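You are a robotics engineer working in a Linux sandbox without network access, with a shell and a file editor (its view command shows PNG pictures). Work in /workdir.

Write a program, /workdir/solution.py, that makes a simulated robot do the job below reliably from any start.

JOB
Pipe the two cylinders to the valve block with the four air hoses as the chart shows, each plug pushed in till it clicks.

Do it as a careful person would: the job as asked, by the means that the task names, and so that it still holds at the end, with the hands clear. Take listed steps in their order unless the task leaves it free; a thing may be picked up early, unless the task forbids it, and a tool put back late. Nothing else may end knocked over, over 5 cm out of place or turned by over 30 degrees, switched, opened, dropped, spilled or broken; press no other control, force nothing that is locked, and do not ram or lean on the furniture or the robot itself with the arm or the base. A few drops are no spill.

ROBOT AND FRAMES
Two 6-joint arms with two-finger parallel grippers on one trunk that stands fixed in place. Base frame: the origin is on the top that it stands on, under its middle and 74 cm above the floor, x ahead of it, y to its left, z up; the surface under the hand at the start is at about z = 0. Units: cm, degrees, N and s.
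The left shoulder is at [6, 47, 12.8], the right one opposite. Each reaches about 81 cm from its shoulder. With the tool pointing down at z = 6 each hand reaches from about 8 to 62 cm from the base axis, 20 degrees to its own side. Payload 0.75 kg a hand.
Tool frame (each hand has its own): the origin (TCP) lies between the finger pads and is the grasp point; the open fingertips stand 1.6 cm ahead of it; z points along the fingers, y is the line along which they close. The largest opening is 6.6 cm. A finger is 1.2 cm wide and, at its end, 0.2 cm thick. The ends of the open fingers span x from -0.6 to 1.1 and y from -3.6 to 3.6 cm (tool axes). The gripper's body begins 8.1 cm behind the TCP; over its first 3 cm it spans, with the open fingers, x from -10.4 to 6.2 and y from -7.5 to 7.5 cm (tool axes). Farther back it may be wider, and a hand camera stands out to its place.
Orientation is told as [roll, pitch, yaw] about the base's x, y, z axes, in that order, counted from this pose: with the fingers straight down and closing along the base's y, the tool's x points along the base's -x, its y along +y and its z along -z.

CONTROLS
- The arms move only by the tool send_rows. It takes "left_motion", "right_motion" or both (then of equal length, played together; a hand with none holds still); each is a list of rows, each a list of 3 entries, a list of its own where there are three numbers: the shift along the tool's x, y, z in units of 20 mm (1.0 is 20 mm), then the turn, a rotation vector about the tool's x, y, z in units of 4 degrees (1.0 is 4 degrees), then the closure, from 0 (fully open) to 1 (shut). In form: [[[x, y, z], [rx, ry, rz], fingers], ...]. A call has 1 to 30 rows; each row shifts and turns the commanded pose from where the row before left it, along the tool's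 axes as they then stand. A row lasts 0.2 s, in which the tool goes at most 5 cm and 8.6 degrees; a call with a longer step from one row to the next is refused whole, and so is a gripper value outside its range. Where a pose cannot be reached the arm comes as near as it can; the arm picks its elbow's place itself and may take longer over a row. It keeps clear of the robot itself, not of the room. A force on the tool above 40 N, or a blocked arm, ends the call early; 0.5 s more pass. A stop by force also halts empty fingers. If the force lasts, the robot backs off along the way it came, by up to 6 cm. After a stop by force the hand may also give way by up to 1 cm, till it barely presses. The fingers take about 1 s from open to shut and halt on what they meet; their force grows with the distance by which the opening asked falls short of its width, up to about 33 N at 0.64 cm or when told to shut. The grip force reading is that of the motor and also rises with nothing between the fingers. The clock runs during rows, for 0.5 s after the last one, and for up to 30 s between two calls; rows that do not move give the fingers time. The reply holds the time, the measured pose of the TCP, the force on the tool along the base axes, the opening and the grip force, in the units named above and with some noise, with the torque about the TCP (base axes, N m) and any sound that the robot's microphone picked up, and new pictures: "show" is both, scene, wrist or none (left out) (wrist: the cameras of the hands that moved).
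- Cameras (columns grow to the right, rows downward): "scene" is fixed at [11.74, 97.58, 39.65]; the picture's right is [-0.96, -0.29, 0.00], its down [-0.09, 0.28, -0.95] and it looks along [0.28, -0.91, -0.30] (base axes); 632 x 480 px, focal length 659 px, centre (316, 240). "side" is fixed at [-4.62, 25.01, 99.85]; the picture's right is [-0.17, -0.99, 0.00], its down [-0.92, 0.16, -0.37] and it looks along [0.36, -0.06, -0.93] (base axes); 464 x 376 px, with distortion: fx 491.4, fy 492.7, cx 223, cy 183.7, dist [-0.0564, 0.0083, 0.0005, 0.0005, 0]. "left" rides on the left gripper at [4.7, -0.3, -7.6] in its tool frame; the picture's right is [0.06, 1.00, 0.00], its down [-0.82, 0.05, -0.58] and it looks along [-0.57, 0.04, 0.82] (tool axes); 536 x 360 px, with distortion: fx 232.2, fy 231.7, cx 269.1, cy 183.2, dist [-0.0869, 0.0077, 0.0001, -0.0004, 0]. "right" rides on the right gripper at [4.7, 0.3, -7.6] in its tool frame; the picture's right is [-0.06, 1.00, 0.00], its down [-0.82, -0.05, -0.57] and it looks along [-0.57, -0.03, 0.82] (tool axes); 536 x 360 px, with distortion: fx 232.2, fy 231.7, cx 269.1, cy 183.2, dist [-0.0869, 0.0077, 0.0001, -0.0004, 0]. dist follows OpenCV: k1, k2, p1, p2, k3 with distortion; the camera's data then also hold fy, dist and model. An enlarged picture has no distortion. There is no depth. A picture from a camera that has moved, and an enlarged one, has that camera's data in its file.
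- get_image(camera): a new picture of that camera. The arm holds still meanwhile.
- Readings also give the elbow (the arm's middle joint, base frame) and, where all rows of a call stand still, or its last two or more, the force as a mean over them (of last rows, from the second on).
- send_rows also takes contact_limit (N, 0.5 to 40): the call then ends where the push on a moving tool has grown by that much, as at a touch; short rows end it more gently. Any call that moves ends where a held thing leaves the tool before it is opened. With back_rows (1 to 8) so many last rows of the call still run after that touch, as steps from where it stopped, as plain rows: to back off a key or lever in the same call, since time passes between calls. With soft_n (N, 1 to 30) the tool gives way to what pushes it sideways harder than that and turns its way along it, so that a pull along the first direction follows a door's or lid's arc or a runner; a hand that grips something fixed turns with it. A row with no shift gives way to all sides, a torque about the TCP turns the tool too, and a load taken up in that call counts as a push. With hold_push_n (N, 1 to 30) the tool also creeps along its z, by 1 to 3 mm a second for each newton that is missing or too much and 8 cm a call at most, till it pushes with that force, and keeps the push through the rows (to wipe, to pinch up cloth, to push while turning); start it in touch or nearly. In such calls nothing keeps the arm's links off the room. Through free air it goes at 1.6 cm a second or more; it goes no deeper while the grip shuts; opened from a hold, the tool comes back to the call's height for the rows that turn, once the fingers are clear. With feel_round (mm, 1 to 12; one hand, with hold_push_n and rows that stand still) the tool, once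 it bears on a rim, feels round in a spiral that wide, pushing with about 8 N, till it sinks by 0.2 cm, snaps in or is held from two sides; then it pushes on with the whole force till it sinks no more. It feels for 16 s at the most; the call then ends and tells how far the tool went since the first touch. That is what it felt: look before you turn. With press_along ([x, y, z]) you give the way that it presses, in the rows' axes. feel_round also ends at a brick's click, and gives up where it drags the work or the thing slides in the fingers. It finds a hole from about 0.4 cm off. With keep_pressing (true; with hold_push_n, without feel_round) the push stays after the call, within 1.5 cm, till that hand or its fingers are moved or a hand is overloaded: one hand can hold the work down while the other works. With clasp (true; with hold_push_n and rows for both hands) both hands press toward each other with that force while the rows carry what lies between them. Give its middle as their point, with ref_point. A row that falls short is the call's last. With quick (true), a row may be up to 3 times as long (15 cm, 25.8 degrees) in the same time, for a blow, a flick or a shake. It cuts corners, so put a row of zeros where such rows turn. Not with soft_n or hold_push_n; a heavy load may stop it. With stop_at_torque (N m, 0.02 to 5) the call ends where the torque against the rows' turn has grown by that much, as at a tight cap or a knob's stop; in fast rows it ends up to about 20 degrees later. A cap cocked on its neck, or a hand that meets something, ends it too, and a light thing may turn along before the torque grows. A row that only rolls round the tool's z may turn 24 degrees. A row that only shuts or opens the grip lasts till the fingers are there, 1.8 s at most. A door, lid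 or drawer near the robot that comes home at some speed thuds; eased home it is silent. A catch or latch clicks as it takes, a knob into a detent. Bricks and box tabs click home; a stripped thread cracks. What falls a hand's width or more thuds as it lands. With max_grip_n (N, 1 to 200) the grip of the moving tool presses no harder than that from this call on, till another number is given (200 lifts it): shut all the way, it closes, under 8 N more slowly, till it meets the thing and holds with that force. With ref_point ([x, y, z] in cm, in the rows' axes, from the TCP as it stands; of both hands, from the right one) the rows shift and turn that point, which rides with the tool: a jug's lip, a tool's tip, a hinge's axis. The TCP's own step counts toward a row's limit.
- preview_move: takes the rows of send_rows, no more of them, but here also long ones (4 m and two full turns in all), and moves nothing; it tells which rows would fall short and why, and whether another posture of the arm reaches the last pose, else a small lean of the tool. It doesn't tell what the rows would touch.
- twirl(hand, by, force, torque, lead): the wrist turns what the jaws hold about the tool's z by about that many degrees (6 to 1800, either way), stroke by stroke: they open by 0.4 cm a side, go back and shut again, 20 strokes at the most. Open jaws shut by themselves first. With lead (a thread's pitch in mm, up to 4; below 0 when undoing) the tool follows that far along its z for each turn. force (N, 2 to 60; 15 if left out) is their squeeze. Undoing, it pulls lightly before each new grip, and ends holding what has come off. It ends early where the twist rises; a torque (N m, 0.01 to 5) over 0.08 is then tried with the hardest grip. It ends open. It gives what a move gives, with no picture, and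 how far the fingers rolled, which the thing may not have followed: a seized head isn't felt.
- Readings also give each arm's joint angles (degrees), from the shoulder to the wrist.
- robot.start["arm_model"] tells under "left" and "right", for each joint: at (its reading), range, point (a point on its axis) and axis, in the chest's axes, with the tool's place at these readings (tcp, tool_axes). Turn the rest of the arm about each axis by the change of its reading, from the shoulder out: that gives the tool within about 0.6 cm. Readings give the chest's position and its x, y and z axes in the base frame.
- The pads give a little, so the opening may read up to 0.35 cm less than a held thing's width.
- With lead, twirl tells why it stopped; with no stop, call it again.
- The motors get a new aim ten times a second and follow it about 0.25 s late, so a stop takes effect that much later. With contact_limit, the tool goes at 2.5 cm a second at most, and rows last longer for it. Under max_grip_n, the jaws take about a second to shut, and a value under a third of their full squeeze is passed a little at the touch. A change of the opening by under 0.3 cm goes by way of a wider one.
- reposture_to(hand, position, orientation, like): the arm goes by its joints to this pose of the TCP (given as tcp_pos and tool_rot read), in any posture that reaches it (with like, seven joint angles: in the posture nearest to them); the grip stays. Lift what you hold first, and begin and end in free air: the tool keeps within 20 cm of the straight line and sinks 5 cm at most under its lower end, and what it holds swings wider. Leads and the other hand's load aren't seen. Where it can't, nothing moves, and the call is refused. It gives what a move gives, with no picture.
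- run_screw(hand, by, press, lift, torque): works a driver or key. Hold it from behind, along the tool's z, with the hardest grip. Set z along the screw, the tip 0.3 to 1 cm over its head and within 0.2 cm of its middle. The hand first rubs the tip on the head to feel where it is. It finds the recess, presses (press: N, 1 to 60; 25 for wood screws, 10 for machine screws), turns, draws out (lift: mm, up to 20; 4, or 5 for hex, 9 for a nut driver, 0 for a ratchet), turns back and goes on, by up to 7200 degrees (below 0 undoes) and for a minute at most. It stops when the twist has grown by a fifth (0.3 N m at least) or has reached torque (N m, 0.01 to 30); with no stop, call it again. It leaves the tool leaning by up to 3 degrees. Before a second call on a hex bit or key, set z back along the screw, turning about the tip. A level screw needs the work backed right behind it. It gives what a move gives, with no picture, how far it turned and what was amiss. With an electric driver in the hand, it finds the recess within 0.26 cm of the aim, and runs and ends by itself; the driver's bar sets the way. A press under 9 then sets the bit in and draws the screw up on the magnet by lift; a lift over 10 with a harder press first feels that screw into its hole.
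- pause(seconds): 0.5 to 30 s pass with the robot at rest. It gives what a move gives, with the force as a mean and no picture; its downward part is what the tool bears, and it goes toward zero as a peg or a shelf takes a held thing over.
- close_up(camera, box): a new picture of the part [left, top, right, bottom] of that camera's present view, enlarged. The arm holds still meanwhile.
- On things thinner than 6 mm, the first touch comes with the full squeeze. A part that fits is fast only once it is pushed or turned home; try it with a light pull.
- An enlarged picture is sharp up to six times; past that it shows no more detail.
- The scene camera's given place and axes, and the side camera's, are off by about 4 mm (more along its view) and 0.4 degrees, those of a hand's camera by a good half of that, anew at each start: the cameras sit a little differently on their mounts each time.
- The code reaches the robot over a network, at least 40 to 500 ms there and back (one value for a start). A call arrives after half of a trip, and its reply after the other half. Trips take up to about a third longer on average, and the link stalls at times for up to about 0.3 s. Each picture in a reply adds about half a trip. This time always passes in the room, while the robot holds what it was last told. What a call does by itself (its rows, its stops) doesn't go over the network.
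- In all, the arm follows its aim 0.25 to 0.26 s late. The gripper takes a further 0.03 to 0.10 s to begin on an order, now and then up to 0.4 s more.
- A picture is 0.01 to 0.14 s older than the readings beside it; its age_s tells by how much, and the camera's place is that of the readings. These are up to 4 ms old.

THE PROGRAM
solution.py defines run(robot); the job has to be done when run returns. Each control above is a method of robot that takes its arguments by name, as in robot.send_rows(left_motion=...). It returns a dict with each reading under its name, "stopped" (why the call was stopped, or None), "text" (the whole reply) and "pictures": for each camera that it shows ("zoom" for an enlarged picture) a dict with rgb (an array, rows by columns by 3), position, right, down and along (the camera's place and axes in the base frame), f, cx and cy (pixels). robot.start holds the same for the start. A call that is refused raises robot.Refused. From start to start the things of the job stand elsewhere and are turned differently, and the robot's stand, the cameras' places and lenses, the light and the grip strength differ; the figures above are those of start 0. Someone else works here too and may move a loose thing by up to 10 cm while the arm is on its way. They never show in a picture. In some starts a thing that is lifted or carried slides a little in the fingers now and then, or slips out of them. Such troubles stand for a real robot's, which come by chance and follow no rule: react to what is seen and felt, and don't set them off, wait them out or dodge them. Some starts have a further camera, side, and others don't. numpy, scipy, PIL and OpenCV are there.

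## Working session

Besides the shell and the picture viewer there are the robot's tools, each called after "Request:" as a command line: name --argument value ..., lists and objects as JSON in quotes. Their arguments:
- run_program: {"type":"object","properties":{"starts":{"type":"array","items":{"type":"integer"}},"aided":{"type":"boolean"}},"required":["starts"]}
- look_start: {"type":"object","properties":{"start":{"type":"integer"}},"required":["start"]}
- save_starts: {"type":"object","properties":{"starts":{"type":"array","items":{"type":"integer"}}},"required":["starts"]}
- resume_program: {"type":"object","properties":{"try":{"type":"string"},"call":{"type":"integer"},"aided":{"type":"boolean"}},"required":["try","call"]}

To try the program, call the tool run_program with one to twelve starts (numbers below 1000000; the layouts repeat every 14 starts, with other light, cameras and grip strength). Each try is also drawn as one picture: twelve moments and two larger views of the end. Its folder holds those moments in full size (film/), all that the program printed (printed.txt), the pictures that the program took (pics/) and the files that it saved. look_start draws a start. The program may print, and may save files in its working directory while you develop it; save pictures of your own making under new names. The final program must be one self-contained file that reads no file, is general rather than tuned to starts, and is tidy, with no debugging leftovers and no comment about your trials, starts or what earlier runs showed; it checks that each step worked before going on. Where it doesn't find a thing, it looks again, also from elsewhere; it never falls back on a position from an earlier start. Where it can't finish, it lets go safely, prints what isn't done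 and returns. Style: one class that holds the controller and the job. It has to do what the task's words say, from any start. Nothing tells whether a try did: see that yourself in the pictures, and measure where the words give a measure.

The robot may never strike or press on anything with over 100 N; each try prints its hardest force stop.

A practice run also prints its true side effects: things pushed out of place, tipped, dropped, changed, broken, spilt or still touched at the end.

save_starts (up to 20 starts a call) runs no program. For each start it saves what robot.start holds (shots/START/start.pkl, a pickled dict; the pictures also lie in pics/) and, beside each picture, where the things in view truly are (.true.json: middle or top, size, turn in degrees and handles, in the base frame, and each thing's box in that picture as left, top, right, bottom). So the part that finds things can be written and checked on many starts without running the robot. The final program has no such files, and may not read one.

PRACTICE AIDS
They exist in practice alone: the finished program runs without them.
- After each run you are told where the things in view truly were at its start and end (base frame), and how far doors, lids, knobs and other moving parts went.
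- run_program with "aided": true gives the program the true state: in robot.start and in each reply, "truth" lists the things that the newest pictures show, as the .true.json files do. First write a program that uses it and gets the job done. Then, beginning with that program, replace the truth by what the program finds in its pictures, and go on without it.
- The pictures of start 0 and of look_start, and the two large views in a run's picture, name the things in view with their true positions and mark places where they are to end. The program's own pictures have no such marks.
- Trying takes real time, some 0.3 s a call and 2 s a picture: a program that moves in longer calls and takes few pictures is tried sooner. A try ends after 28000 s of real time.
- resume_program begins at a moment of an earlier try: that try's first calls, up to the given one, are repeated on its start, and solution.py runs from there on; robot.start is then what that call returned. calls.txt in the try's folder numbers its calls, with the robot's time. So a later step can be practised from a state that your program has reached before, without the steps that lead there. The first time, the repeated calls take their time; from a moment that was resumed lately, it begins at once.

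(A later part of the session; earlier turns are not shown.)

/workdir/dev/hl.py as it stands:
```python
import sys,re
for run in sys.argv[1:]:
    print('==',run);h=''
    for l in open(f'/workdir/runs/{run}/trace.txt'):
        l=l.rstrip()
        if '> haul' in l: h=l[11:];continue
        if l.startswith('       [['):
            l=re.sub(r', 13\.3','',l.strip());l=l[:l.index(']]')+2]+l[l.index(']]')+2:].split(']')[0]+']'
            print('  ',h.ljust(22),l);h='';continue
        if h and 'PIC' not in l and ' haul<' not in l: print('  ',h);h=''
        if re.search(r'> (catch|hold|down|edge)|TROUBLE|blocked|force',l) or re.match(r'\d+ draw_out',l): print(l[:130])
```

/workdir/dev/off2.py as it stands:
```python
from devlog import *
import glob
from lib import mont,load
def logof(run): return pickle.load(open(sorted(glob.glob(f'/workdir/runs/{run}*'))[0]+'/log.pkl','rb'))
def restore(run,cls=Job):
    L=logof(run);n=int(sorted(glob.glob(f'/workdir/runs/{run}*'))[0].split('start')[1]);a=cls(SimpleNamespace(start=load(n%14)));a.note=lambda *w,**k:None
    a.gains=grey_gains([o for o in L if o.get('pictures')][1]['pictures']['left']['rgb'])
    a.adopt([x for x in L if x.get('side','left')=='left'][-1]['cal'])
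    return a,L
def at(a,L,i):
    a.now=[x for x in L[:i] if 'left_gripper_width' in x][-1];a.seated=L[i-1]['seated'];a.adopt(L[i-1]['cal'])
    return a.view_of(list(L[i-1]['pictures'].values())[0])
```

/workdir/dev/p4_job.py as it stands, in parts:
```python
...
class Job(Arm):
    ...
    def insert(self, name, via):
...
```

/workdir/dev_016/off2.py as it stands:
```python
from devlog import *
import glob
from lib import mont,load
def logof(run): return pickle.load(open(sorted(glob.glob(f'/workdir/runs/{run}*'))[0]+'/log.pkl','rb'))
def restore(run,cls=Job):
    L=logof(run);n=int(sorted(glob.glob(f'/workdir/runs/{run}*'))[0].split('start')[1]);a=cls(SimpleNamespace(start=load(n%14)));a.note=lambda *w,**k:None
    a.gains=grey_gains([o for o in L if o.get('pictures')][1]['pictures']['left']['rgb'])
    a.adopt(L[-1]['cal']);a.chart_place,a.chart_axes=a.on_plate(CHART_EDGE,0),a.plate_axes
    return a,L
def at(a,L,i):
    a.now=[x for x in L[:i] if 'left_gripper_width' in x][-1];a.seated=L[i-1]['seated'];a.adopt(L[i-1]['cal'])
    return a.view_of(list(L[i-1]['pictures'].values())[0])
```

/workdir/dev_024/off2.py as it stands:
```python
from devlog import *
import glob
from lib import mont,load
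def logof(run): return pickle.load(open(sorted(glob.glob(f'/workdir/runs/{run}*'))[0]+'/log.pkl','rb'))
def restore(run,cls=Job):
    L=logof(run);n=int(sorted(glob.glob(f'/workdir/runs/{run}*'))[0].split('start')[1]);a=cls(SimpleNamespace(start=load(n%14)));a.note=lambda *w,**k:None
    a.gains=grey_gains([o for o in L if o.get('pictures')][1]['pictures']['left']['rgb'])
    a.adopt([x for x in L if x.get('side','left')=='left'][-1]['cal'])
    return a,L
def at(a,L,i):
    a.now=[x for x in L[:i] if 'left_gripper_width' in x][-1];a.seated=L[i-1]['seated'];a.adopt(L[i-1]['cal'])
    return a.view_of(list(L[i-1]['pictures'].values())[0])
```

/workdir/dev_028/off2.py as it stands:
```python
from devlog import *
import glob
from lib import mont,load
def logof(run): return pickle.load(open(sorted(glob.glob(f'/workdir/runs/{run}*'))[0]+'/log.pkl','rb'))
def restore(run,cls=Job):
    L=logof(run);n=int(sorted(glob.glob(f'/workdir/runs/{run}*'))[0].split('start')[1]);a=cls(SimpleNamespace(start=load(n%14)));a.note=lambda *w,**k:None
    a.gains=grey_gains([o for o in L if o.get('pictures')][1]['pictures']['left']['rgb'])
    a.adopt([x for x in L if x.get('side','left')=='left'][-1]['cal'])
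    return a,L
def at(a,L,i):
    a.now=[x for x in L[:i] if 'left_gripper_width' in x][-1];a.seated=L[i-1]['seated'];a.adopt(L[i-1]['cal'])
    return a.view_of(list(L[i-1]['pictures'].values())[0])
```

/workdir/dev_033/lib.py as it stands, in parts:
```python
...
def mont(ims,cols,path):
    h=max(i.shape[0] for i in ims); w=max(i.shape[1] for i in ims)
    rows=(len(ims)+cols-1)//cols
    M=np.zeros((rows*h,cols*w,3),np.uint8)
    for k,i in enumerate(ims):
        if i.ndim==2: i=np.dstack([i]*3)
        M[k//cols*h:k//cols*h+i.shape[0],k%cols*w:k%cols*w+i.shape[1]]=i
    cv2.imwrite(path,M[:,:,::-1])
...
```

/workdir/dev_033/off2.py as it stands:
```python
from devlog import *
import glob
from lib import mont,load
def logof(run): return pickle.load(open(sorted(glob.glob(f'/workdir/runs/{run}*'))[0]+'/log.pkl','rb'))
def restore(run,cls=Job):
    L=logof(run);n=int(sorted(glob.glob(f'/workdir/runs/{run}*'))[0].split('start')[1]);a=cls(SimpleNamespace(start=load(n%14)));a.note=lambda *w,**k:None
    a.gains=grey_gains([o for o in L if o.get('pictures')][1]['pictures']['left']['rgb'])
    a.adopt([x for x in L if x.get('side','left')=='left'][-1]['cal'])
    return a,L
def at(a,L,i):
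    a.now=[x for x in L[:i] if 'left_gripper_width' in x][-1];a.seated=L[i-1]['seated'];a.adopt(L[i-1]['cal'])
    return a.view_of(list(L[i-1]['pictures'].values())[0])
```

```bash
cd /workdir/runs; python3 ../dev/hl.py 035_start0 035_start11 035_start10 035_start4 035_start5 | sed -E 's/, \[[0-9.]+, [0-9.]+, -?[0-9.]+\], \[/ [/' | cut -c1-110
```

```text
== 035_start0
    > edge red 1.22 3.3572780235025648 27.175053533462254
    > catch 1.15 [-0.16  5.28  0.3 ]
    > hold [ 23.46 -10.28   0.3 ] [-0.05 -1.    0.  ] 3.1426881343840276
    > down [ 0.07 -0.05  0.1 ]
35 draw_out<free_hose 66.3 [20.33 15.93  4.18] F [-0.3, 0.2, 1.1] w 0.27
                          [[51.2, 42.2, 0.7] [58.2, 15.0]] [-90.0]
                          [[51.4, 41.9, 0.7] [59.7, 14.5]] [-92.0]
   0.0 -0.5 0.27 0.28     [[51.3, 41.9, 0.7] [59.7, 14.5]] [-92.0]
   1.9 4.7 0.27 0.29      [[51.2, 41.9, 0.7] [59.7, 14.5]] [-92.0]
   3.5 6.7 0.27 0.29      [[51.2, 41.9, 0.7] [59.7, 14.5]] [-92.0]
   3.9 14.9 0.27 0.29     [[51.0, 41.5, 0.7] [59.2, 14.9]] [-91.0]
   5.4 14.7 0.27 0.3      [[50.0, 41.2, 0.7] [58.3, 15.4]] [-89.0]
   7.2 15.6 0.27 0.32     [[48.6, 40.8, 0.7] [57.7, 15.9]] [-88.0]
   8.9 16.9 0.27 0.33     [[47.7, 41.5, 0.7] [57.2, 16.3]] [-87.0]
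   10.0 18.6 0.27 0.33    [[47.4, 41.6, 0.7] [57.1, 16.4]] [-87.0]
   10.7 19.5 0.27 0.33    [[46.9, 42.2, 0.7] [56.8, 16.7]] [-87.0]
   11.4 20.6 0.27 0.33    [[45.4, 43.4, 0.7] [55.9, 17.3]] [-86.0]
   12.7 19.7 0.27 0.34    [[45.3, 43.9, 0.7] [55.7, 17.4]] [-85.0]
   13.1 20.4 0.27 0.34    [[45.3, 44.3, 0.7] [55.7, 17.5]] [-85.0]
   13.5 20.2 0.27 0.34    [[45.3, 44.7, 0.7] [55.5, 17.6]] [-85.0]
   14.2 21.9 0.27 0.34    [[45.3, 45.1, 0.7] [55.4, 17.6]] [-85.0]
   14.8 20.7 0.27 0.34    [[45.3, 45.5, 0.7] [55.4, 17.6]] [-85.0]
   15.3 21.0 0.27 0.34    [[45.3, 45.8, 0.7] [55.4, 17.7]] [-85.0]
   15.8 19.9 0.27 0.34    [[45.4, 46.2, 0.8] [55.3, 17.8]] [-85.0]
   16.3 22.0 0.27 0.34    [[45.5, 46.9, 0.7] [55.3, 17.8]] [-85.0]
   17.2 18.1 0.27 0.34    [[45.5, 47.6, 0.7] [55.3, 17.8]] [-85.0]
   18.0 18.2 0.27 0.34    [[46.1, 49.0, 0.7] [55.3, 17.8]] [-85.0]
   18.8 21.0 0.27 0.34    [[46.2, 49.8, 0.7] [55.3, 17.8]] [-85.0]
   19.8 19.0 0.27 0.34    [[46.4, 50.9, 0.7] [55.3, 17.8]] [-85.0]
   20.7 19.3 0.27 0.34    [[46.6, 51.9, 0.7] [55.3, 17.8]] [-85.0]
   21.7 19.4 0.27 0.34    [[46.7, 52.9, 0.7] [55.1, 17.8]] [-85.0]
   23.0 18.7 0.27 0.36    [[47.0, 54.0, 0.7] [55.1, 17.8]] [-85.0]
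   24.1 16.8 0.27 0.36    [[47.2, 55.3, 0.7] [55.1, 17.9]] [-85.0]
   25.4 19.2 0.27 0.34    [[48.0, 59.8, -2.2] [57.3, 16.2]] [-87.0]
   25.9 20.7 0.27 0.34    [[47.5, 57.4, -18.0] [59.9, 14.0]] [-89.0]
   30.5 -0.3 0.27 0.34    [[29.1, 63.3, -30.3] [59.9, 14.0]] [-89.0]
   32.5 -0.3 0.27 0.34    [[35.0, 64.7, -32.7] [59.9, 14.0]] [-89.0]
   34.4 0.6 0.27 0.34
104 draw_out<free_hose 138.0 [14.14 27.94 33.07] F [-4.8, 1.8, -5.2] w 0.27
                          [[40.5, 56.7, 0.2] [59.9, 13.9]] [-89.0]
112 draw_out<free_hose 157.1 [21.2  -9.81  2.11] F [-6.3, 5.9, 0.2] w 0.27
113 draw_out<free_hose 158.4 [21.38 -9.96  2.13] F [-7.0, 5.6, -0.9] w 1.96
114 draw_out<free_hose 159.8 [ 21.55 -10.02   9.34] F [1.1, -0.6, -3.8] w 1.96
== 035_start11
    > edge red 1.19 1.9410677324993701 27.12283012151492
    > catch 1.18 [-0.16  9.52  0.3 ]
    > hold [22.68 -6.09  0.3 ] [ 0. -1. -0.] 1.9680000000000002
    > down [ 0.04 -0.01  0.1 ]
35 draw_out<free_hose 57.3 [20.44 20.22  3.9 ] F [0.7, -1.0, 2.1] w 0.19
                          [[50.1, 42.2, 0.7], [37.2, 39.5, 1.0]] []
                          [[50.5, 42.0, 0.7] [59.1, 14.5]] [-93.0]
   0.0 -0.2 0.19 0.29     [[50.5, 42.0, 0.7] [59.2, 14.5]] [-93.0]
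   1.9 4.0 0.18 0.29      [[50.5, 42.0, 0.7] [59.2, 14.5]] [-93.0]
   3.6 4.6 0.18 0.29      [[50.5, 41.9, 0.7] [59.2, 14.5]] [-93.0]
   4.5 10.0 0.18 0.29     [[50.5, 41.7, 0.7] [58.8, 14.7]] [-92.0]
   5.4 14.0 0.18 0.28     [[49.7, 41.3, 0.7] [58.0, 15.1]] [-90.0]
   6.9 15.6 0.18 0.31     [[49.2, 40.5, 0.8] [57.6, 15.4]] [-89.0]
   8.6 16.3 0.18 0.31     [[49.0, 40.7, 0.8] [56.9, 15.9]] [-88.0]
   9.9 18.9 0.18 0.32     [[49.0, 41.0, 0.9] [56.7, 16.1]] [-88.0]
   10.5 19.3 0.18 0.32    [[49.3, 41.2, 1.0] [56.6, 16.2]] [-88.0]
   11.3 19.9 0.18 0.32    [[49.8, 41.6, 1.0] [55.7, 16.8]] [-86.0]
   12.6 19.6 0.18 0.36    [[53.0, 39.8, 0.7] [55.7, 16.8]] [-86.0]
   13.7 17.3 0.18 0.36    [[53.4, 39.2, 0.7] [55.7, 16.8]] [-86.0]
   14.8 15.4 0.18 0.36    [[55.2, 39.4, 0.8] [55.8, 16.8, 13.5]] [-86.0]
   15.8 22.4 0.18 0.35    [[55.9, 39.6, 0.8] [55.8, 16.8, 13.4]] [-86.0]
   16.6 17.3 0.18 0.35    [[56.5, 39.6, 0.8] [55.8, 16.9, 13.4]] [-87.0]
   17.5 21.5 0.18 0.35    [[56.9, 39.7, 0.7] [55.8, 16.9, 13.4]] [-87.0]
   18.3 20.0 0.18 0.35    [[55.0, 39.4, 0.8] [55.4, 17.1, 13.4]] [-86.0]
   20.0 15.4 0.18 0.36    [[55.4, 39.4, 0.8] [55.4, 17.1, 13.4]] [-86.0]
   21.4 16.7 0.18 0.36    [[56.2, 39.4, 0.8] [55.5, 17.1, 13.5]] [-86.0]
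   22.1 19.7 0.12 0.36    [[56.5, 39.5, 0.7] [55.5, 17.1, 13.5]] [-86.0]
   23.1 20.8 0.14 0.32    [[56.2, 41.5, 0.7] [59.2, 14.1]] [-90.0]
   27.9 -0.4 0.14 0.32    [[55.6, 42.1, 0.7] [59.2, 14.1]] [-90.0]
   29.8 0.9 0.14 0.32     [[55.1, 42.9, 0.7] [59.2, 14.1]] [-90.0]
   31.6 1.4 0.14 0.32
90 draw_out<free_hose 104.2 [14.04 27.83 31.98] F [-4.2, 1.3, -4.6] w 0.14
                          [[49.0, 41.3, 2.0] [59.2, 14.0]] [-90.0]
98 draw_out<free_hose 121.8 [20.83 -5.27  2.31] F [-5.3, 4.1, 0.9] w 0.14
99 draw_out<free_hose 122.8 [20.96 -5.38  2.4 ] F [-4.7, 3.8, -0.6] w 1.96
100 draw_out<free_hose 124.0 [21.1  -5.6   9.83] F [-0.1, -0.9, -3.5] w 1.96
    > catch 1.0 [-0.08 20.8   0.3 ]
    > hold [14.16 11.07  0.3 ] [ 0.08 -1.    0.  ] 0.0
    > down [-0.01  0.    0.06]
116 draw_out<free_hose 150.9 [22.49 31.86  3.72] F [-0.6, 0.6, 1.8] w 0.15
                          [[52.0, 36.7, 0.7], [35.9, 30.4, 0.7]] []
                          [[52.3, 36.7, 0.6] [59.1, 14.6]] [-93.0]
   0.0 0.7 0.15 0.3       [[51.8, 37.1, 0.7] [59.1, 14.6]] [-93.0]
   2.0 1.4 0.16 0.3       [[48.0, 37.3, 0.7] [59.1, 14.6]] [-93.0]
   4.0 2.2 0.16 0.3       [[43.3, 38.8, 0.7] [59.1, 14.6]] [-93.0]
   5.9 2.2 0.15 0.3       [[41.9, 41.0, 0.7] [59.1, 14.6]] [-93.0]
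   8.0 1.6 0.15 0.3       [[41.0, 43.1, 0.7] [59.2, 14.6]] [-93.0]
   9.9 1.3 0.15 0.3       [[40.3, 45.3, 0.7] [59.2, 14.6]] [-93.0]
   12.0 0.3 0.15 0.3      [[39.8, 47.2, 0.7] [59.2, 14.6]] [-93.0]
   13.9 0.7 0.15 0.3      [[39.4, 49.1, 0.7] [59.2, 14.6]] [-93.0]
   15.8 0.7 0.15 0.3      [[39.0, 51.3, 0.7] [59.2, 14.6]] [-93.0]
   17.9 0.9 0.15 0.3      [[38.6, 53.4, 0.7] [59.2, 14.6]] [-93.0]
   19.9 0.3 0.15 0.3      [[38.3, 55.2, 0.7] [59.2, 14.6]] [-93.0]
   21.8 1.3 0.15 0.3      [[37.8, 57.5, 0.3] [59.2, 14.6]] [-93.0]
   23.9 0.8 0.15 0.3
149 draw_out<free_hose 183.0 [16.24 28.33 20.73] F [-5.2, 1.0, -2.6] w 0.15
                          [[39.2, 39.4, 7.1] [59.2, 14.5]] [-93.0]
157 draw_out<free_hose 200.1 [12.54 11.75  2.44] F [2.5, 0.1, 1.5] w 0.16
158 draw_out<free_hose 201.2 [12.46 11.67  2.41] F [0.6, 0.5, 1.8] w 1.99
159 draw_out<free_hose 202.6 [12.25 11.74 10.14] F [0.1, 0.3, -3.8] w 1.99
== 035_start10
    > edge red 1.21 1.9066167680146664 26.09004040229097
    > catch 1.09 [-0.16  7.2   0.3 ]
    > hold [22.8  -8.34  0.3 ] [ 0.04 -1.   -0.  ] 1.9680000000000002
    > down [ 0.1  -0.07  0.08]
35 draw_out<free_hose 60.6 [20.19 17.69  4.47] F [0.1, 0.6, 1.0] w 0.11
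36 draw_out<free_hose 61.5 [20.32 17.95  4.37] F [0.5, -0.9, 1.3] w 0.11
                          [[54.9, 41.1, 0.7] [63.2, 15.0]] [-90.0]
                          [[54.9, 41.2, 0.7] [64.7, 15.4]] [-88.0]
   0.0 -0.0 0.11 0.32     [[54.9, 41.2, 0.7] [64.7, 15.4]] [-88.0]
   1.8 4.7 0.11 0.32      [[54.9, 41.1, 0.7] [64.7, 15.4]] [-88.0]
   3.5 5.7 0.11 0.32      [[54.9, 41.0, 0.7] [64.5, 15.7]] [-88.0]
   4.5 9.3 0.11 0.32      [[54.5, 41.4, 0.7] [63.7, 16.4]] [-88.0]
   5.8 10.2 0.11 0.31     [[53.6, 41.9, 0.7] [62.7, 17.4]] [-87.0]
   7.5 12.2 0.11 0.31     [[52.8, 42.6, 0.7] [62.0, 18.1]] [-87.0]
   8.8 13.4 0.11 0.32     [[51.5, 43.6, 0.7] [61.4, 18.7, 13.4]] [-87.0]
   10.2 13.9 0.11 0.28    [[51.5, 44.3, 0.8] [61.1, 18.9, 13.5]] [-87.0]
   11.8 17.7 0.11 0.28    [[51.4, 44.7, 0.9] [60.9, 19.1, 13.7]] [-87.0]
   12.8 17.0 0.11 0.32    [[51.6, 45.2, 1.1] [60.6, 19.4, 13.8]] [-87.0]
   14.0 18.4 0.11 0.32    [[51.8, 45.6, 1.1] [60.4, 19.6, 13.9]] [-87.0]
   14.9 19.1 0.11 0.32    [[52.1, 46.2, 1.1] [60.2, 19.8, 14.0]] [-87.0]
   15.7 18.6 0.11 0.32    [[52.5, 47.3, 1.1] [60.0, 19.9, 14.1]] [-87.0]
   16.6 20.2 0.11 0.32    [[52.9, 48.9, 0.9] [60.0, 19.9, 14.1]] [-87.0]
   17.3 19.6 0.11 0.32    [[53.3, 48.7, 0.9] [59.3, 20.2, 14.3]] [-86.0]
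   18.6 18.8 0.11 0.35    [[54.0, 48.7, 0.8] [59.6, 20.2, 14.0]] [-87.0]
   19.4 17.2 0.11 0.35    [[57.4, 47.5, 0.9] [59.6, 20.2, 14.1]] [-87.0]
   20.7 19.4 0.11 0.28    [[59.3, 47.5, 0.9] [59.6, 20.3, 14.1]] [-87.0]
   21.7 19.4 0.11 0.28    [[59.3, 43.9, 1.1] [59.4, 20.3, 14.1]] [-86.0]
   24.3 14.0 0.11 0.29    [[58.8, 43.6, 1.1] [59.4, 20.3, 14.0]] [-86.0]
   25.7 14.2 0.11 0.29    [[60.1, 43.3, 1.1] [59.5, 20.3, 14.1]] [-86.0]
   26.4 18.7 0.11 0.29    [[60.6, 43.3, 1.1] [59.5, 20.3, 14.1]] [-87.0]
   27.0 19.7 0.17 0.29    [[60.1, 43.6, 1.1] [59.2, 20.5, 14.2]] [-87.0]
   27.8 20.6 0.17 0.29    [[56.5, 44.1, 1.1] [58.7, 20.8, 14.2]] [-85.0]
   30.0 16.1 0.17 0.35    [[56.3, 43.5, 1.0] [59.1, 20.7, 14.0]] [-87.0]
   31.8 15.2 0.17 0.28    [[57.0, 43.3, 1.1] [59.2, 20.7, 14.1]] [-87.0]
   32.1 20.3 0.17 0.28    [[57.3, 43.1, 1.1] [59.1, 20.7, 14.1]] [-87.0]
   32.6 20.9 0.17 0.28    [[54.6, 43.9, 1.3] [58.5, 21.0, 14.2]] [-85.0]
   33.6 19.8 0.17 0.27    [[52.6, 43.9, 1.8] [58.5, 21.0, 14.2]] [-85.0]
   35.5 16.3 0.17 0.27    [[52.5, 37.6, 2.5] [59.0, 20.9, 14.1]] [-87.0]
   37.3 16.3 0.17 0.32
111 draw_out<free_hose 136.6 [16.1  30.98  2.12] F [-4.8, 1.1, 0.8] w 0.16
112 draw_out<free_hose 137.7 [16.1  30.98  2.11] F [0.3, -0.1, 1.4] w 1.95
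113 draw_out<free_hose 139.0 [16.17 30.89 10.02] F [1.1, 0.9, -2.6] w 1.95
== 035_start4
    > edge red 1.21 2.3856779891876325 27.035020632131854
    > catch 1.11 [-0.16  8.64  0.3 ]
    > hold [22.54 -6.89  0.3 ] [ 0.01 -1.    0.  ] 1.9510476963051624
    > down [ 0.01 -0.04  0.08]
36 draw_out<free_hose 66.0 [20.32 19.4   4.1 ] F [0.6, -0.8, 3.2] w 0.17
                          [[50.1, 42.0, 0.7] [58.1, 15.0]] [-90.0]
                          [[50.1, 42.0, 0.7] [58.7, 15.1]] [-90.0]
   0.0 -0.2 0.17 0.33     [[50.1, 42.0, 0.7] [58.8, 15.1]] [-90.0]
   2.0 3.3 0.17 0.33      [[50.0, 42.0, 0.7] [58.8, 15.1]] [-90.0]
   3.6 5.6 0.17 0.32      [[49.9, 41.9, 0.7] [58.8, 15.1]] [-90.0]
   4.2 12.4 0.17 0.32     [[49.7, 41.8, 0.7] [58.5, 15.2]] [-89.0]
   5.1 16.2 0.17 0.33     [[49.0, 41.4, 0.7] [58.2, 15.5]] [-88.0]
   6.5 16.2 0.18 0.34     [[48.5, 42.2, 0.7] [57.6, 16.0]] [-88.0]
   8.0 18.0 0.19 0.34     [[48.6, 42.3, 0.9] [57.4, 16.1]] [-88.0]
   9.1 17.8 0.19 0.34     [[49.0, 42.8, 1.0] [57.4, 16.2]] [-87.0]
   10.1 19.2 0.19 0.34    [[49.8, 45.0, 0.7] [57.3, 16.2]] [-87.0]
   11.2 19.7 0.17 0.37    [[54.3, 43.8, 0.7] [57.2, 16.2, 13.4]] [-87.0]
   12.9 15.9 0.17 0.35    [[55.8, 43.8, 0.7] [57.2, 16.3]] [-87.0]
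   14.7 12.7 0.16 0.35    [[57.3, 40.2, 0.7] [57.0, 16.4]] [-87.0]
   15.8 18.9 0.16 0.33    [[57.7, 38.7, 0.7] [57.1, 16.4]] [-87.0]
   18.3 12.4 0.16 0.34    [[57.7, 38.7, 0.7] [57.0, 16.4]] [-87.0]
   18.7 17.7 0.16 0.34    [[57.9, 38.8, 0.8] [56.8, 16.6]] [-87.0]
   19.8 18.8 0.16 0.33    [[58.7, 38.9, 0.7] [56.7, 16.7]] [-87.0]
   20.7 19.4 0.16 0.33    [[58.4, 38.9, 0.8] [56.5, 16.8]] [-87.0]
   21.7 20.3 0.16 0.33    [[57.2, 39.2, 0.7] [56.1, 17.1]] [-86.0]
   22.8 19.1 0.16 0.38    [[56.7, 39.2, 0.7] [56.1, 17.1]] [-86.0]
   23.9 19.4 0.16 0.38    [[55.1, 38.8, 0.8] [56.1, 17.1]] [-86.0]
   25.6 15.1 0.16 0.38    [[55.7, 40.7, 0.7] [60.0, 14.0]] [-90.0]
   30.6 0.2 0.17 0.34     [[55.2, 41.3, 0.7] [60.0, 14.0]] [-90.0]
   32.3 1.4 0.17 0.33     [[54.4, 42.5, 0.7] [60.0, 13.9]] [-90.0]
   34.2 0.6 0.17 0.33
91 draw_out<free_hose 129.2 [14.02 27.86 33.03] F [-5.1, 1.5, -4.1] w 0.22
                          [[43.6, 43.2, 1.9] [60.0, 13.9]] [-90.0]
99 draw_out<free_hose 149.0 [20.72 -6.45  2.16] F [-5.1, 2.8, 2.1] w 0.2
100 draw_out<free_hose 150.5 [20.91 -6.52  2.2 ] F [-1.5, 2.6, 1.2] w 1.99
101 draw_out<free_hose 152.0 [20.79 -6.35  9.41] F [0.5, 1.5, -2.7] w 1.99
== 035_start5
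    > edge blue 0.81 4.017240178339496 -26.440322683867432
    > catch 1.14 [ -0.16 -19.04   0.3 ]
    > hold [23.92 -3.69  0.3 ] [ 0.08  1.   -0.  ] 3.933264014206781
    > down [0.18 0.08 0.35]
TROUBLE the hose cannot be drawn out within reach
```

```bash
cd /workdir/dev; cat > /tmp/m.py <<'E'
import sys; sys.path.insert(0,'/workdir/dev')
from off2 import *
L=logof('035_start10');ims=[o['pictures']['left']['rgb'] for o in L if 'left' in o.get('pictures',{})][-3:]
S=[o['pictures']['scene']['rgb'] for o in L if 'scene' in o.get('pictures',{})]
ims+=[S[i][:300,:450] for i in (1,-12,-1)]
mont([cv2.resize(i,(600,400)) for i in ims],3,'/workdir/v/a.png')
E
python3 /tmp/m.py; grep -E "hold_chart|leave_chart" ../runs/035_start10/trace.txt | cut -c1-120;  grep -E "hold_chart|leave_chart" ../runs/035_start4/trace.txt | cut -c1-120; grep "^       \[\[" ../runs/035_start10/trace.txt | sed -n '3p;10p;20p;30p' | cut -c60-
```

```text
38 hold_chart<draw_out 66.6 [ 25.23 -26.78  17.45] F [-5.5, -1.6, 0.9] w 6.59 R  
39 hold_chart<draw_out 68.7 [ 29.57 -27.08   9.2 ] F [-8.4, -2.8, 1.7] w 6.59 R  
40 hold_chart<draw_out 71.0 [ 30.27 -17.5    9.07] F [-9.6, -4.6, 1.3] w 6.59 R  
41 hold_chart<draw_out 72.7 [ 29.99 -16.98   9.6 ] F [-4.3, -2.9, 3.9] w 0.35 R  
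42 lead<hold_chart 73.6 [ 30.04 -17.03   9.58] F [6.7, 5.3, 5.4] w 0.32 R  
106 leave_chart<draw_out 123.7 [ 25.5  -12.05  10.68] F [-14.2, 3.8, -1.0] w 0.29 R  
107 leave_chart<draw_out 125.4 [ 30.91 -18.04  10.83] F [4.4, 2.0, -0.5] w 6.61 R  
108 leave_chart<draw_out 127.5 [ 29.61 -27.35   8.66] F [9.1, 2.4, -3.6] w 6.61 R  
109 leave_chart<draw_out 129.1 [ 25.23 -27.01  18.15] F [8.2, 1.9, -2.2] w 6.61 R  
110 rest<leave_chart 133.7 [ -6.94 -55.17  25.75] F [3.2, 0.4, 2.4] w 6.61 R  
38 hold_chart<draw_out 71.5 [ 25.48 -27.31  17.64] F [-2.8, -1.5, 1.1] w 6.58 R  
39 hold_chart<draw_out 73.8 [ 29.25 -26.76   8.88] F [-4.2, -1.0, 1.5] w 6.58 R  
40 hold_chart<draw_out 76.1 [ 30.37 -17.74   9.07] F [-5.7, -3.1, 2.0] w 6.58 R  
41 hold_chart<draw_out 78.0 [ 30.35 -17.42   9.22] F [-3.5, -1.1, 1.9] w 0.34 R  
42 lead<hold_chart 79.3 [ 30.38 -17.45   9.18] F [-7.7, 0.5, 17.2] w 0.33 R  
94 leave_chart<draw_out 132.2 [ 31.2  -18.39   9.2 ] F [5.1, 0.2, 1.0] w 0.31 R  
95 leave_chart<draw_out 134.4 [ 31.03 -18.21   9.15] F [-1.1, -0.1, -1.2] w 6.53 R  
96 leave_chart<draw_out 136.7 [ 28.91 -26.29   8.37] F [6.0, 2.5, -3.5] w 6.53 R  
97 leave_chart<draw_out 138.5 [ 25.02 -27.22  18.07] F [4.7, 1.4, -1.8] w 6.53 R  
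98 rest<leave_chart 143.6 [  0.84 -55.4   25.58] F [2.8, 0.9, 1.1] w 6.53 R  
13.3]] [-88.0] [60.88, -1.13, 9.6] [-1.9, 1.0, 6.5] [6.6, -3.5, -1.6] 0.32
13.5]] [-87.0] [57.68, 2.39, 9.63] [-3.3, 9.6, 7.9] [10.6, -15.9, -3.1] 0.28
 14.1]] [-87.0] [56.29, 3.8, 9.77] [-3.0, 13.4, 6.3] [9.3, -17.9, -1.6] 0.28
 14.2]] [-85.0] [55.63, 4.46, 9.82] [-3.9, 14.0, 7.9] [10.1, -18.2, -1.2] 0.27
```

```bash
cd /workdir; ls; wc -l dev/p*.py; cat dev/p1_geo.py
```

```text
dev
dev_016
dev_024
dev_028
dev_033
pics
runs
shots
solution.py
start0
v
  153 dev/p1_geo.py
  306 dev/p2_see.py
  344 dev/p3_arm.py
  584 dev/p4_job.py
   79 dev/plan.py
 1466 total
from types import SimpleNamespace

import cv2
import numpy as np
from scipy import ndimage
from scipy.optimize import least_squares, linear_sum_assignment
from scipy.spatial.transform import Rotation

UP = np.array([0.0, 0.0, 1.0])
COLOURS = ('black', 'blue', 'red', 'yellow')

# The plate, in its own frame: the origin lies on the table under the middle of the valve row.
PORTS = {'1': (0, 5.4), '2': (0, 1.8), '3': (0, -1.8), '4': (0, -5.4),
         'LID DOWN': (5.6, 16.5), 'LID UP': (-0.8, 16.5),
         'LIFT DOWN': (5.6, -16.5), 'LIFT UP': (-0.8, -16.5)}
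PORT_TOP = 4.6
# From right to left, so that the hand, which comes from the left, keeps out of the finished loops.
ORDER = ('LIFT DOWN', 'LIFT UP', '4', '1', '3', '2', 'LID UP', 'LID DOWN')
FITTINGS = np.array(
    [[-5.3, 9.7, -23, 23, 0, 0.8], [-2.8, 6.3, -7.6, 7.6, 0, 3.8], [3, 6.2, -6.6, 6.6, 0, 5],
     [2.4, 3.6, -9.8, 9.8, 1.6, 2.8]]
    + [box for y in (-16.5, 16.5) for box in ([-4, 7.6, y - 1.6, y + 1.6, 0, 3.9],
                                              [7.6, 10.2, y - 0.6, y + 0.6, 1.6, 2.8])]
    + [[x - 0.9, x + 0.9, y - 0.9, y + 0.9, 0, PORT_TOP] for x, y in PORTS.values()])

# Turned parts as (place along the axis, radius). A plug's axis runs from its middle to its pin.
BARREL = ((1.235, 0.555), (1.15, 0.632), (-1.16, 0.632), (-1.36, 0.485))
PIN = ((2.21, 0.15), (1.98, 0.27), (1.235, 0.27))
FERRULE = ((-1.36, 0.41), (-2.16, 0.29))
COLLAR = ((0, 0.72), (-0.06, 0.828), (-0.3, 0.828))
MOUTH = ((0, 0.395),)
PLUG_RADIUS, PLUG_HALF, HOSE_RADIUS = 0.65, 2.2, 0.3

# The chart: its lower edge ahead of the valve row, its size, and each port's dot as (to the left, up the board).
CHART_EDGE, CHART_HALF_WIDTH, CHART_LENGTH, CHART_LEAN = 25.2, 21.0, 30.5, 31
CHART_DOTS = {'1': (4.55, 16.25), '2': (1.55, 16.25), '3': (-1.55, 16.25), '4': (-4.55, 16.25),
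              'LID DOWN': (13.8, 21), 'LID UP': (13.8, 15.5), 'LIFT DOWN': (-13.8, 21), 'LIFT UP': (-13.8, 15.5)}

# The arms.
SHOULDERS = {'left': np.array([6.0, 47.0, 12.8]), 'right': np.array([6.0, -47.0, 12.8])}
UPPER_ARM, FOREARM, HAND, ELBOW_OFFSET = 30.585, 30.0, 19.97, 11.227
JOINT_LOW = np.array([-175, -104, 2, -175, -105, -175.0])
JOINT_HIGH = np.array([175, 70, 178, 175, 126, 175.0])
JOINT_PLAY = np.array([0.12, 0.5, 0.3, 0, 0, 0])
JOINT_SLIGHT = np.array([0.04, 0.15, 0.07, 0, 0, 0])
JOINT_STIFFNESS = np.array([1.0, 3.5, 3.5, 0.95, 2.8, 1.0])  # N m per degree
FLANGE = np.array([[0, 0, 1.0], [0, 1, 0], [-1, 0, 0]])
FINGERS_DOWN = np.diag([-1.0, 1.0, -1.0])
FULL_OPENING = 6.6
GRIP_ANGLE = 60
GRIP_AHEAD = 1.2
FINGERTIPS = np.array([[0.88, -3.3, 1.6], [0.88, 3.3, 1.6]])
FINGER_SECTIONS = ((1.6, -0.6, 0.9, 0, 0.2), (0.4, -0.8, 1.2, 0, 0.8), (-1, -1.1, 1.5, 0.1, 1.4),
                   (-2.5, -1.4, 1.9, 0.3, 2), (-4, -1.8, 2.3, 0.5, 2.4), (-5.5, -2, 2.6, 0.7, 2.6),
                   (-7, -1.5, 1.5, 0.8, 2.6))
HAND_BOXES = (((-2.2, 2.4), (-7.5, 7.5), (-10.8, -8.1), (3, 9, 2)), ((4, 6.2), (-1.2, 1.2), (-9.6, -7.5), (2, 2, 2)),
              ((-10.4, -4), (-2.3, 2.3), (-12.5, -8.6), (4, 3, 2)), ((-2.7, 2.7), (-3, 3), (-21, -13), (2, 2, 3)))

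HELD_ALONG = np.array([np.sin(np.radians(GRIP_ANGLE)), 0, np.cos(np.radians(GRIP_ANGLE))])
HELD_CENTRE = UP * GRIP_AHEAD + HELD_ALONG * 0.15
TRAVEL_HEIGHT = 17
PULL_ANGLE, TOW_HEIGHT = 10, 2.5

# Poses to look from: the tool's place on the plate, with its yaw, tilt and roll.
PLATE_SPOTS = ((22, 17), (28, 17), (17, 20), (24, 27), (26, 7), (34, 17))
RIGHT_PLATE_POSES = ((0, -13, 27, 10, 5, 15), (3, -10, 24, 10, 0, 35), (-2, -10, 28, 20, 0, 25))
CALIBRATION_POSES = {'left': ((3, 9, 20, 10, -10, 30), (3, -6, 20, 0, 0, 20), (3, 1, 20, 5, -5, -25),
                              (5, 4, 22, -45, -10, -25), (-5, 9, 23, -30, 30, 20), (-12, 10, 29, -40, 30, 25)),
                     'right': ((1, -15, 27, 0, 5, 10), (9, -16, 27, 0, -10, 45), (1, -12, 25, 5, 10, 40),
                               (3, -11, 21, 15, 0, 45), (2, -14, 25, 50, 5, 30))}
CHART_POSES = ((2, 3, 25, 0, 70), (0, 14, 26, -25, 60), (6, 0, 27, 0, 62), (4, 8, 23, -12, 68))
EDGE_POSES = ((10, -5, 24, -35, 12), (15, 24, 27, 0, 0))
CATCH_POSES = ((6, -2, 0, 0), (9, -2, 0, 8), (9, 2, -35, 15), (12, 5, -40, 25), (14, 8, -40, 35))
SURVEY_POSES = ((13, 19, 29, 0, 0), (14, 31, 27, 0, 0), (14, 4, 27, 0, 0), (2, 16, 30, 0, -5), (4, -4, 28, 0, -5),
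                (20, 28, 26, 20, 10), (-6, 4, 30, 0, -10), (12, -12, 25, -20, 5))


# Geometry

def unit(v):
    return np.asarray(v, float) / np.linalg.norm(v)


def turn(axis, degrees=1.0):
    return Rotation.from_rotvec(np.asarray(axis, float) * np.radians(degrees)).as_matrix()


def spin(axis, degrees):
    """Rotation about base axis 0, 1 or 2."""
    c, s = np.cos(np.radians(degrees)), np.sin(np.radians(degrees))
    i, j = (axis + 1) % 3, (axis + 2) % 3
    m = np.eye(3)
    m[i, i], m[i, j], m[j, i], m[j, j] = c, -s, s, c
    return m


def turn_between(a, b):
    """Rotation vector in degrees, about the axes of a, that turns a into b."""
    return Rotation.from_matrix(a.T @ b).as_rotvec(degrees=True)


def angle_between(a, b):
    return np.degrees(np.arccos(np.clip(unit(a) @ unit(b), -1, 1)))


def level(degrees):
    return spin(2, degrees)[:, 0]


def heading_of(v):
    return np.degrees(np.arctan2(v[1], v[0]))


def frame_of(along, across):
    across = unit(across - along * (across @ along))
    return np.array([along, across, np.cross(along, across)]).T


def grip_axes(along, across, angle=GRIP_ANGLE):
    """Tool axes that hold a plug pointing along, with the jaws closing across it."""
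    return frame_of(along, across) @ spin(1, 90 - angle)


def tool_axes(yaw, tilt, roll=0):
    """Fingers that lean by tilt from straight down toward the heading yaw."""
    return spin(2, yaw) @ spin(1, -tilt) @ spin(0, roll) @ FINGERS_DOWN


def box_corners(box):
    return lattice(box[0:2], box[2:4], box[4:6], (2, 2, 2))


def poses_between(start, end, step, degrees=6):
    twist = turn_between(start[1], end[1])
    count = int(np.ceil(max(1, np.linalg.norm(end[0] - start[0]) / step, np.linalg.norm(twist) / degrees)))
    return [(start[0] + (end[0] - start[0]) * t, start[1] @ turn(twist, t)) for t in np.arange(1, count + 1) / count]


def lattice(x, y, z, counts):
    spans = [np.linspace(*span, n) for span, n in zip((x, y, z), counts)]
    return np.array(np.meshgrid(*spans)).reshape(3, -1).T


def turned(profile):
    """Points on the surface of a turned part."""
    angles = np.linspace(0, 2 * np.pi, 48, endpoint=False)
    return np.vstack([np.c_[np.full(48, s), r * np.cos(angles), r * np.sin(angles)] for s, r in profile])


def finger_points(opening):
    """The corners of the two fingers, in the tool's frame."""
    return np.array([[[x, side * (opening / 2 + y), z] for z, x0, x1, y0, y1 in FINGER_SECTIONS
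                      for x in (x0, x1) for y in (y0, y1)] for side in (-1, 1)])
```

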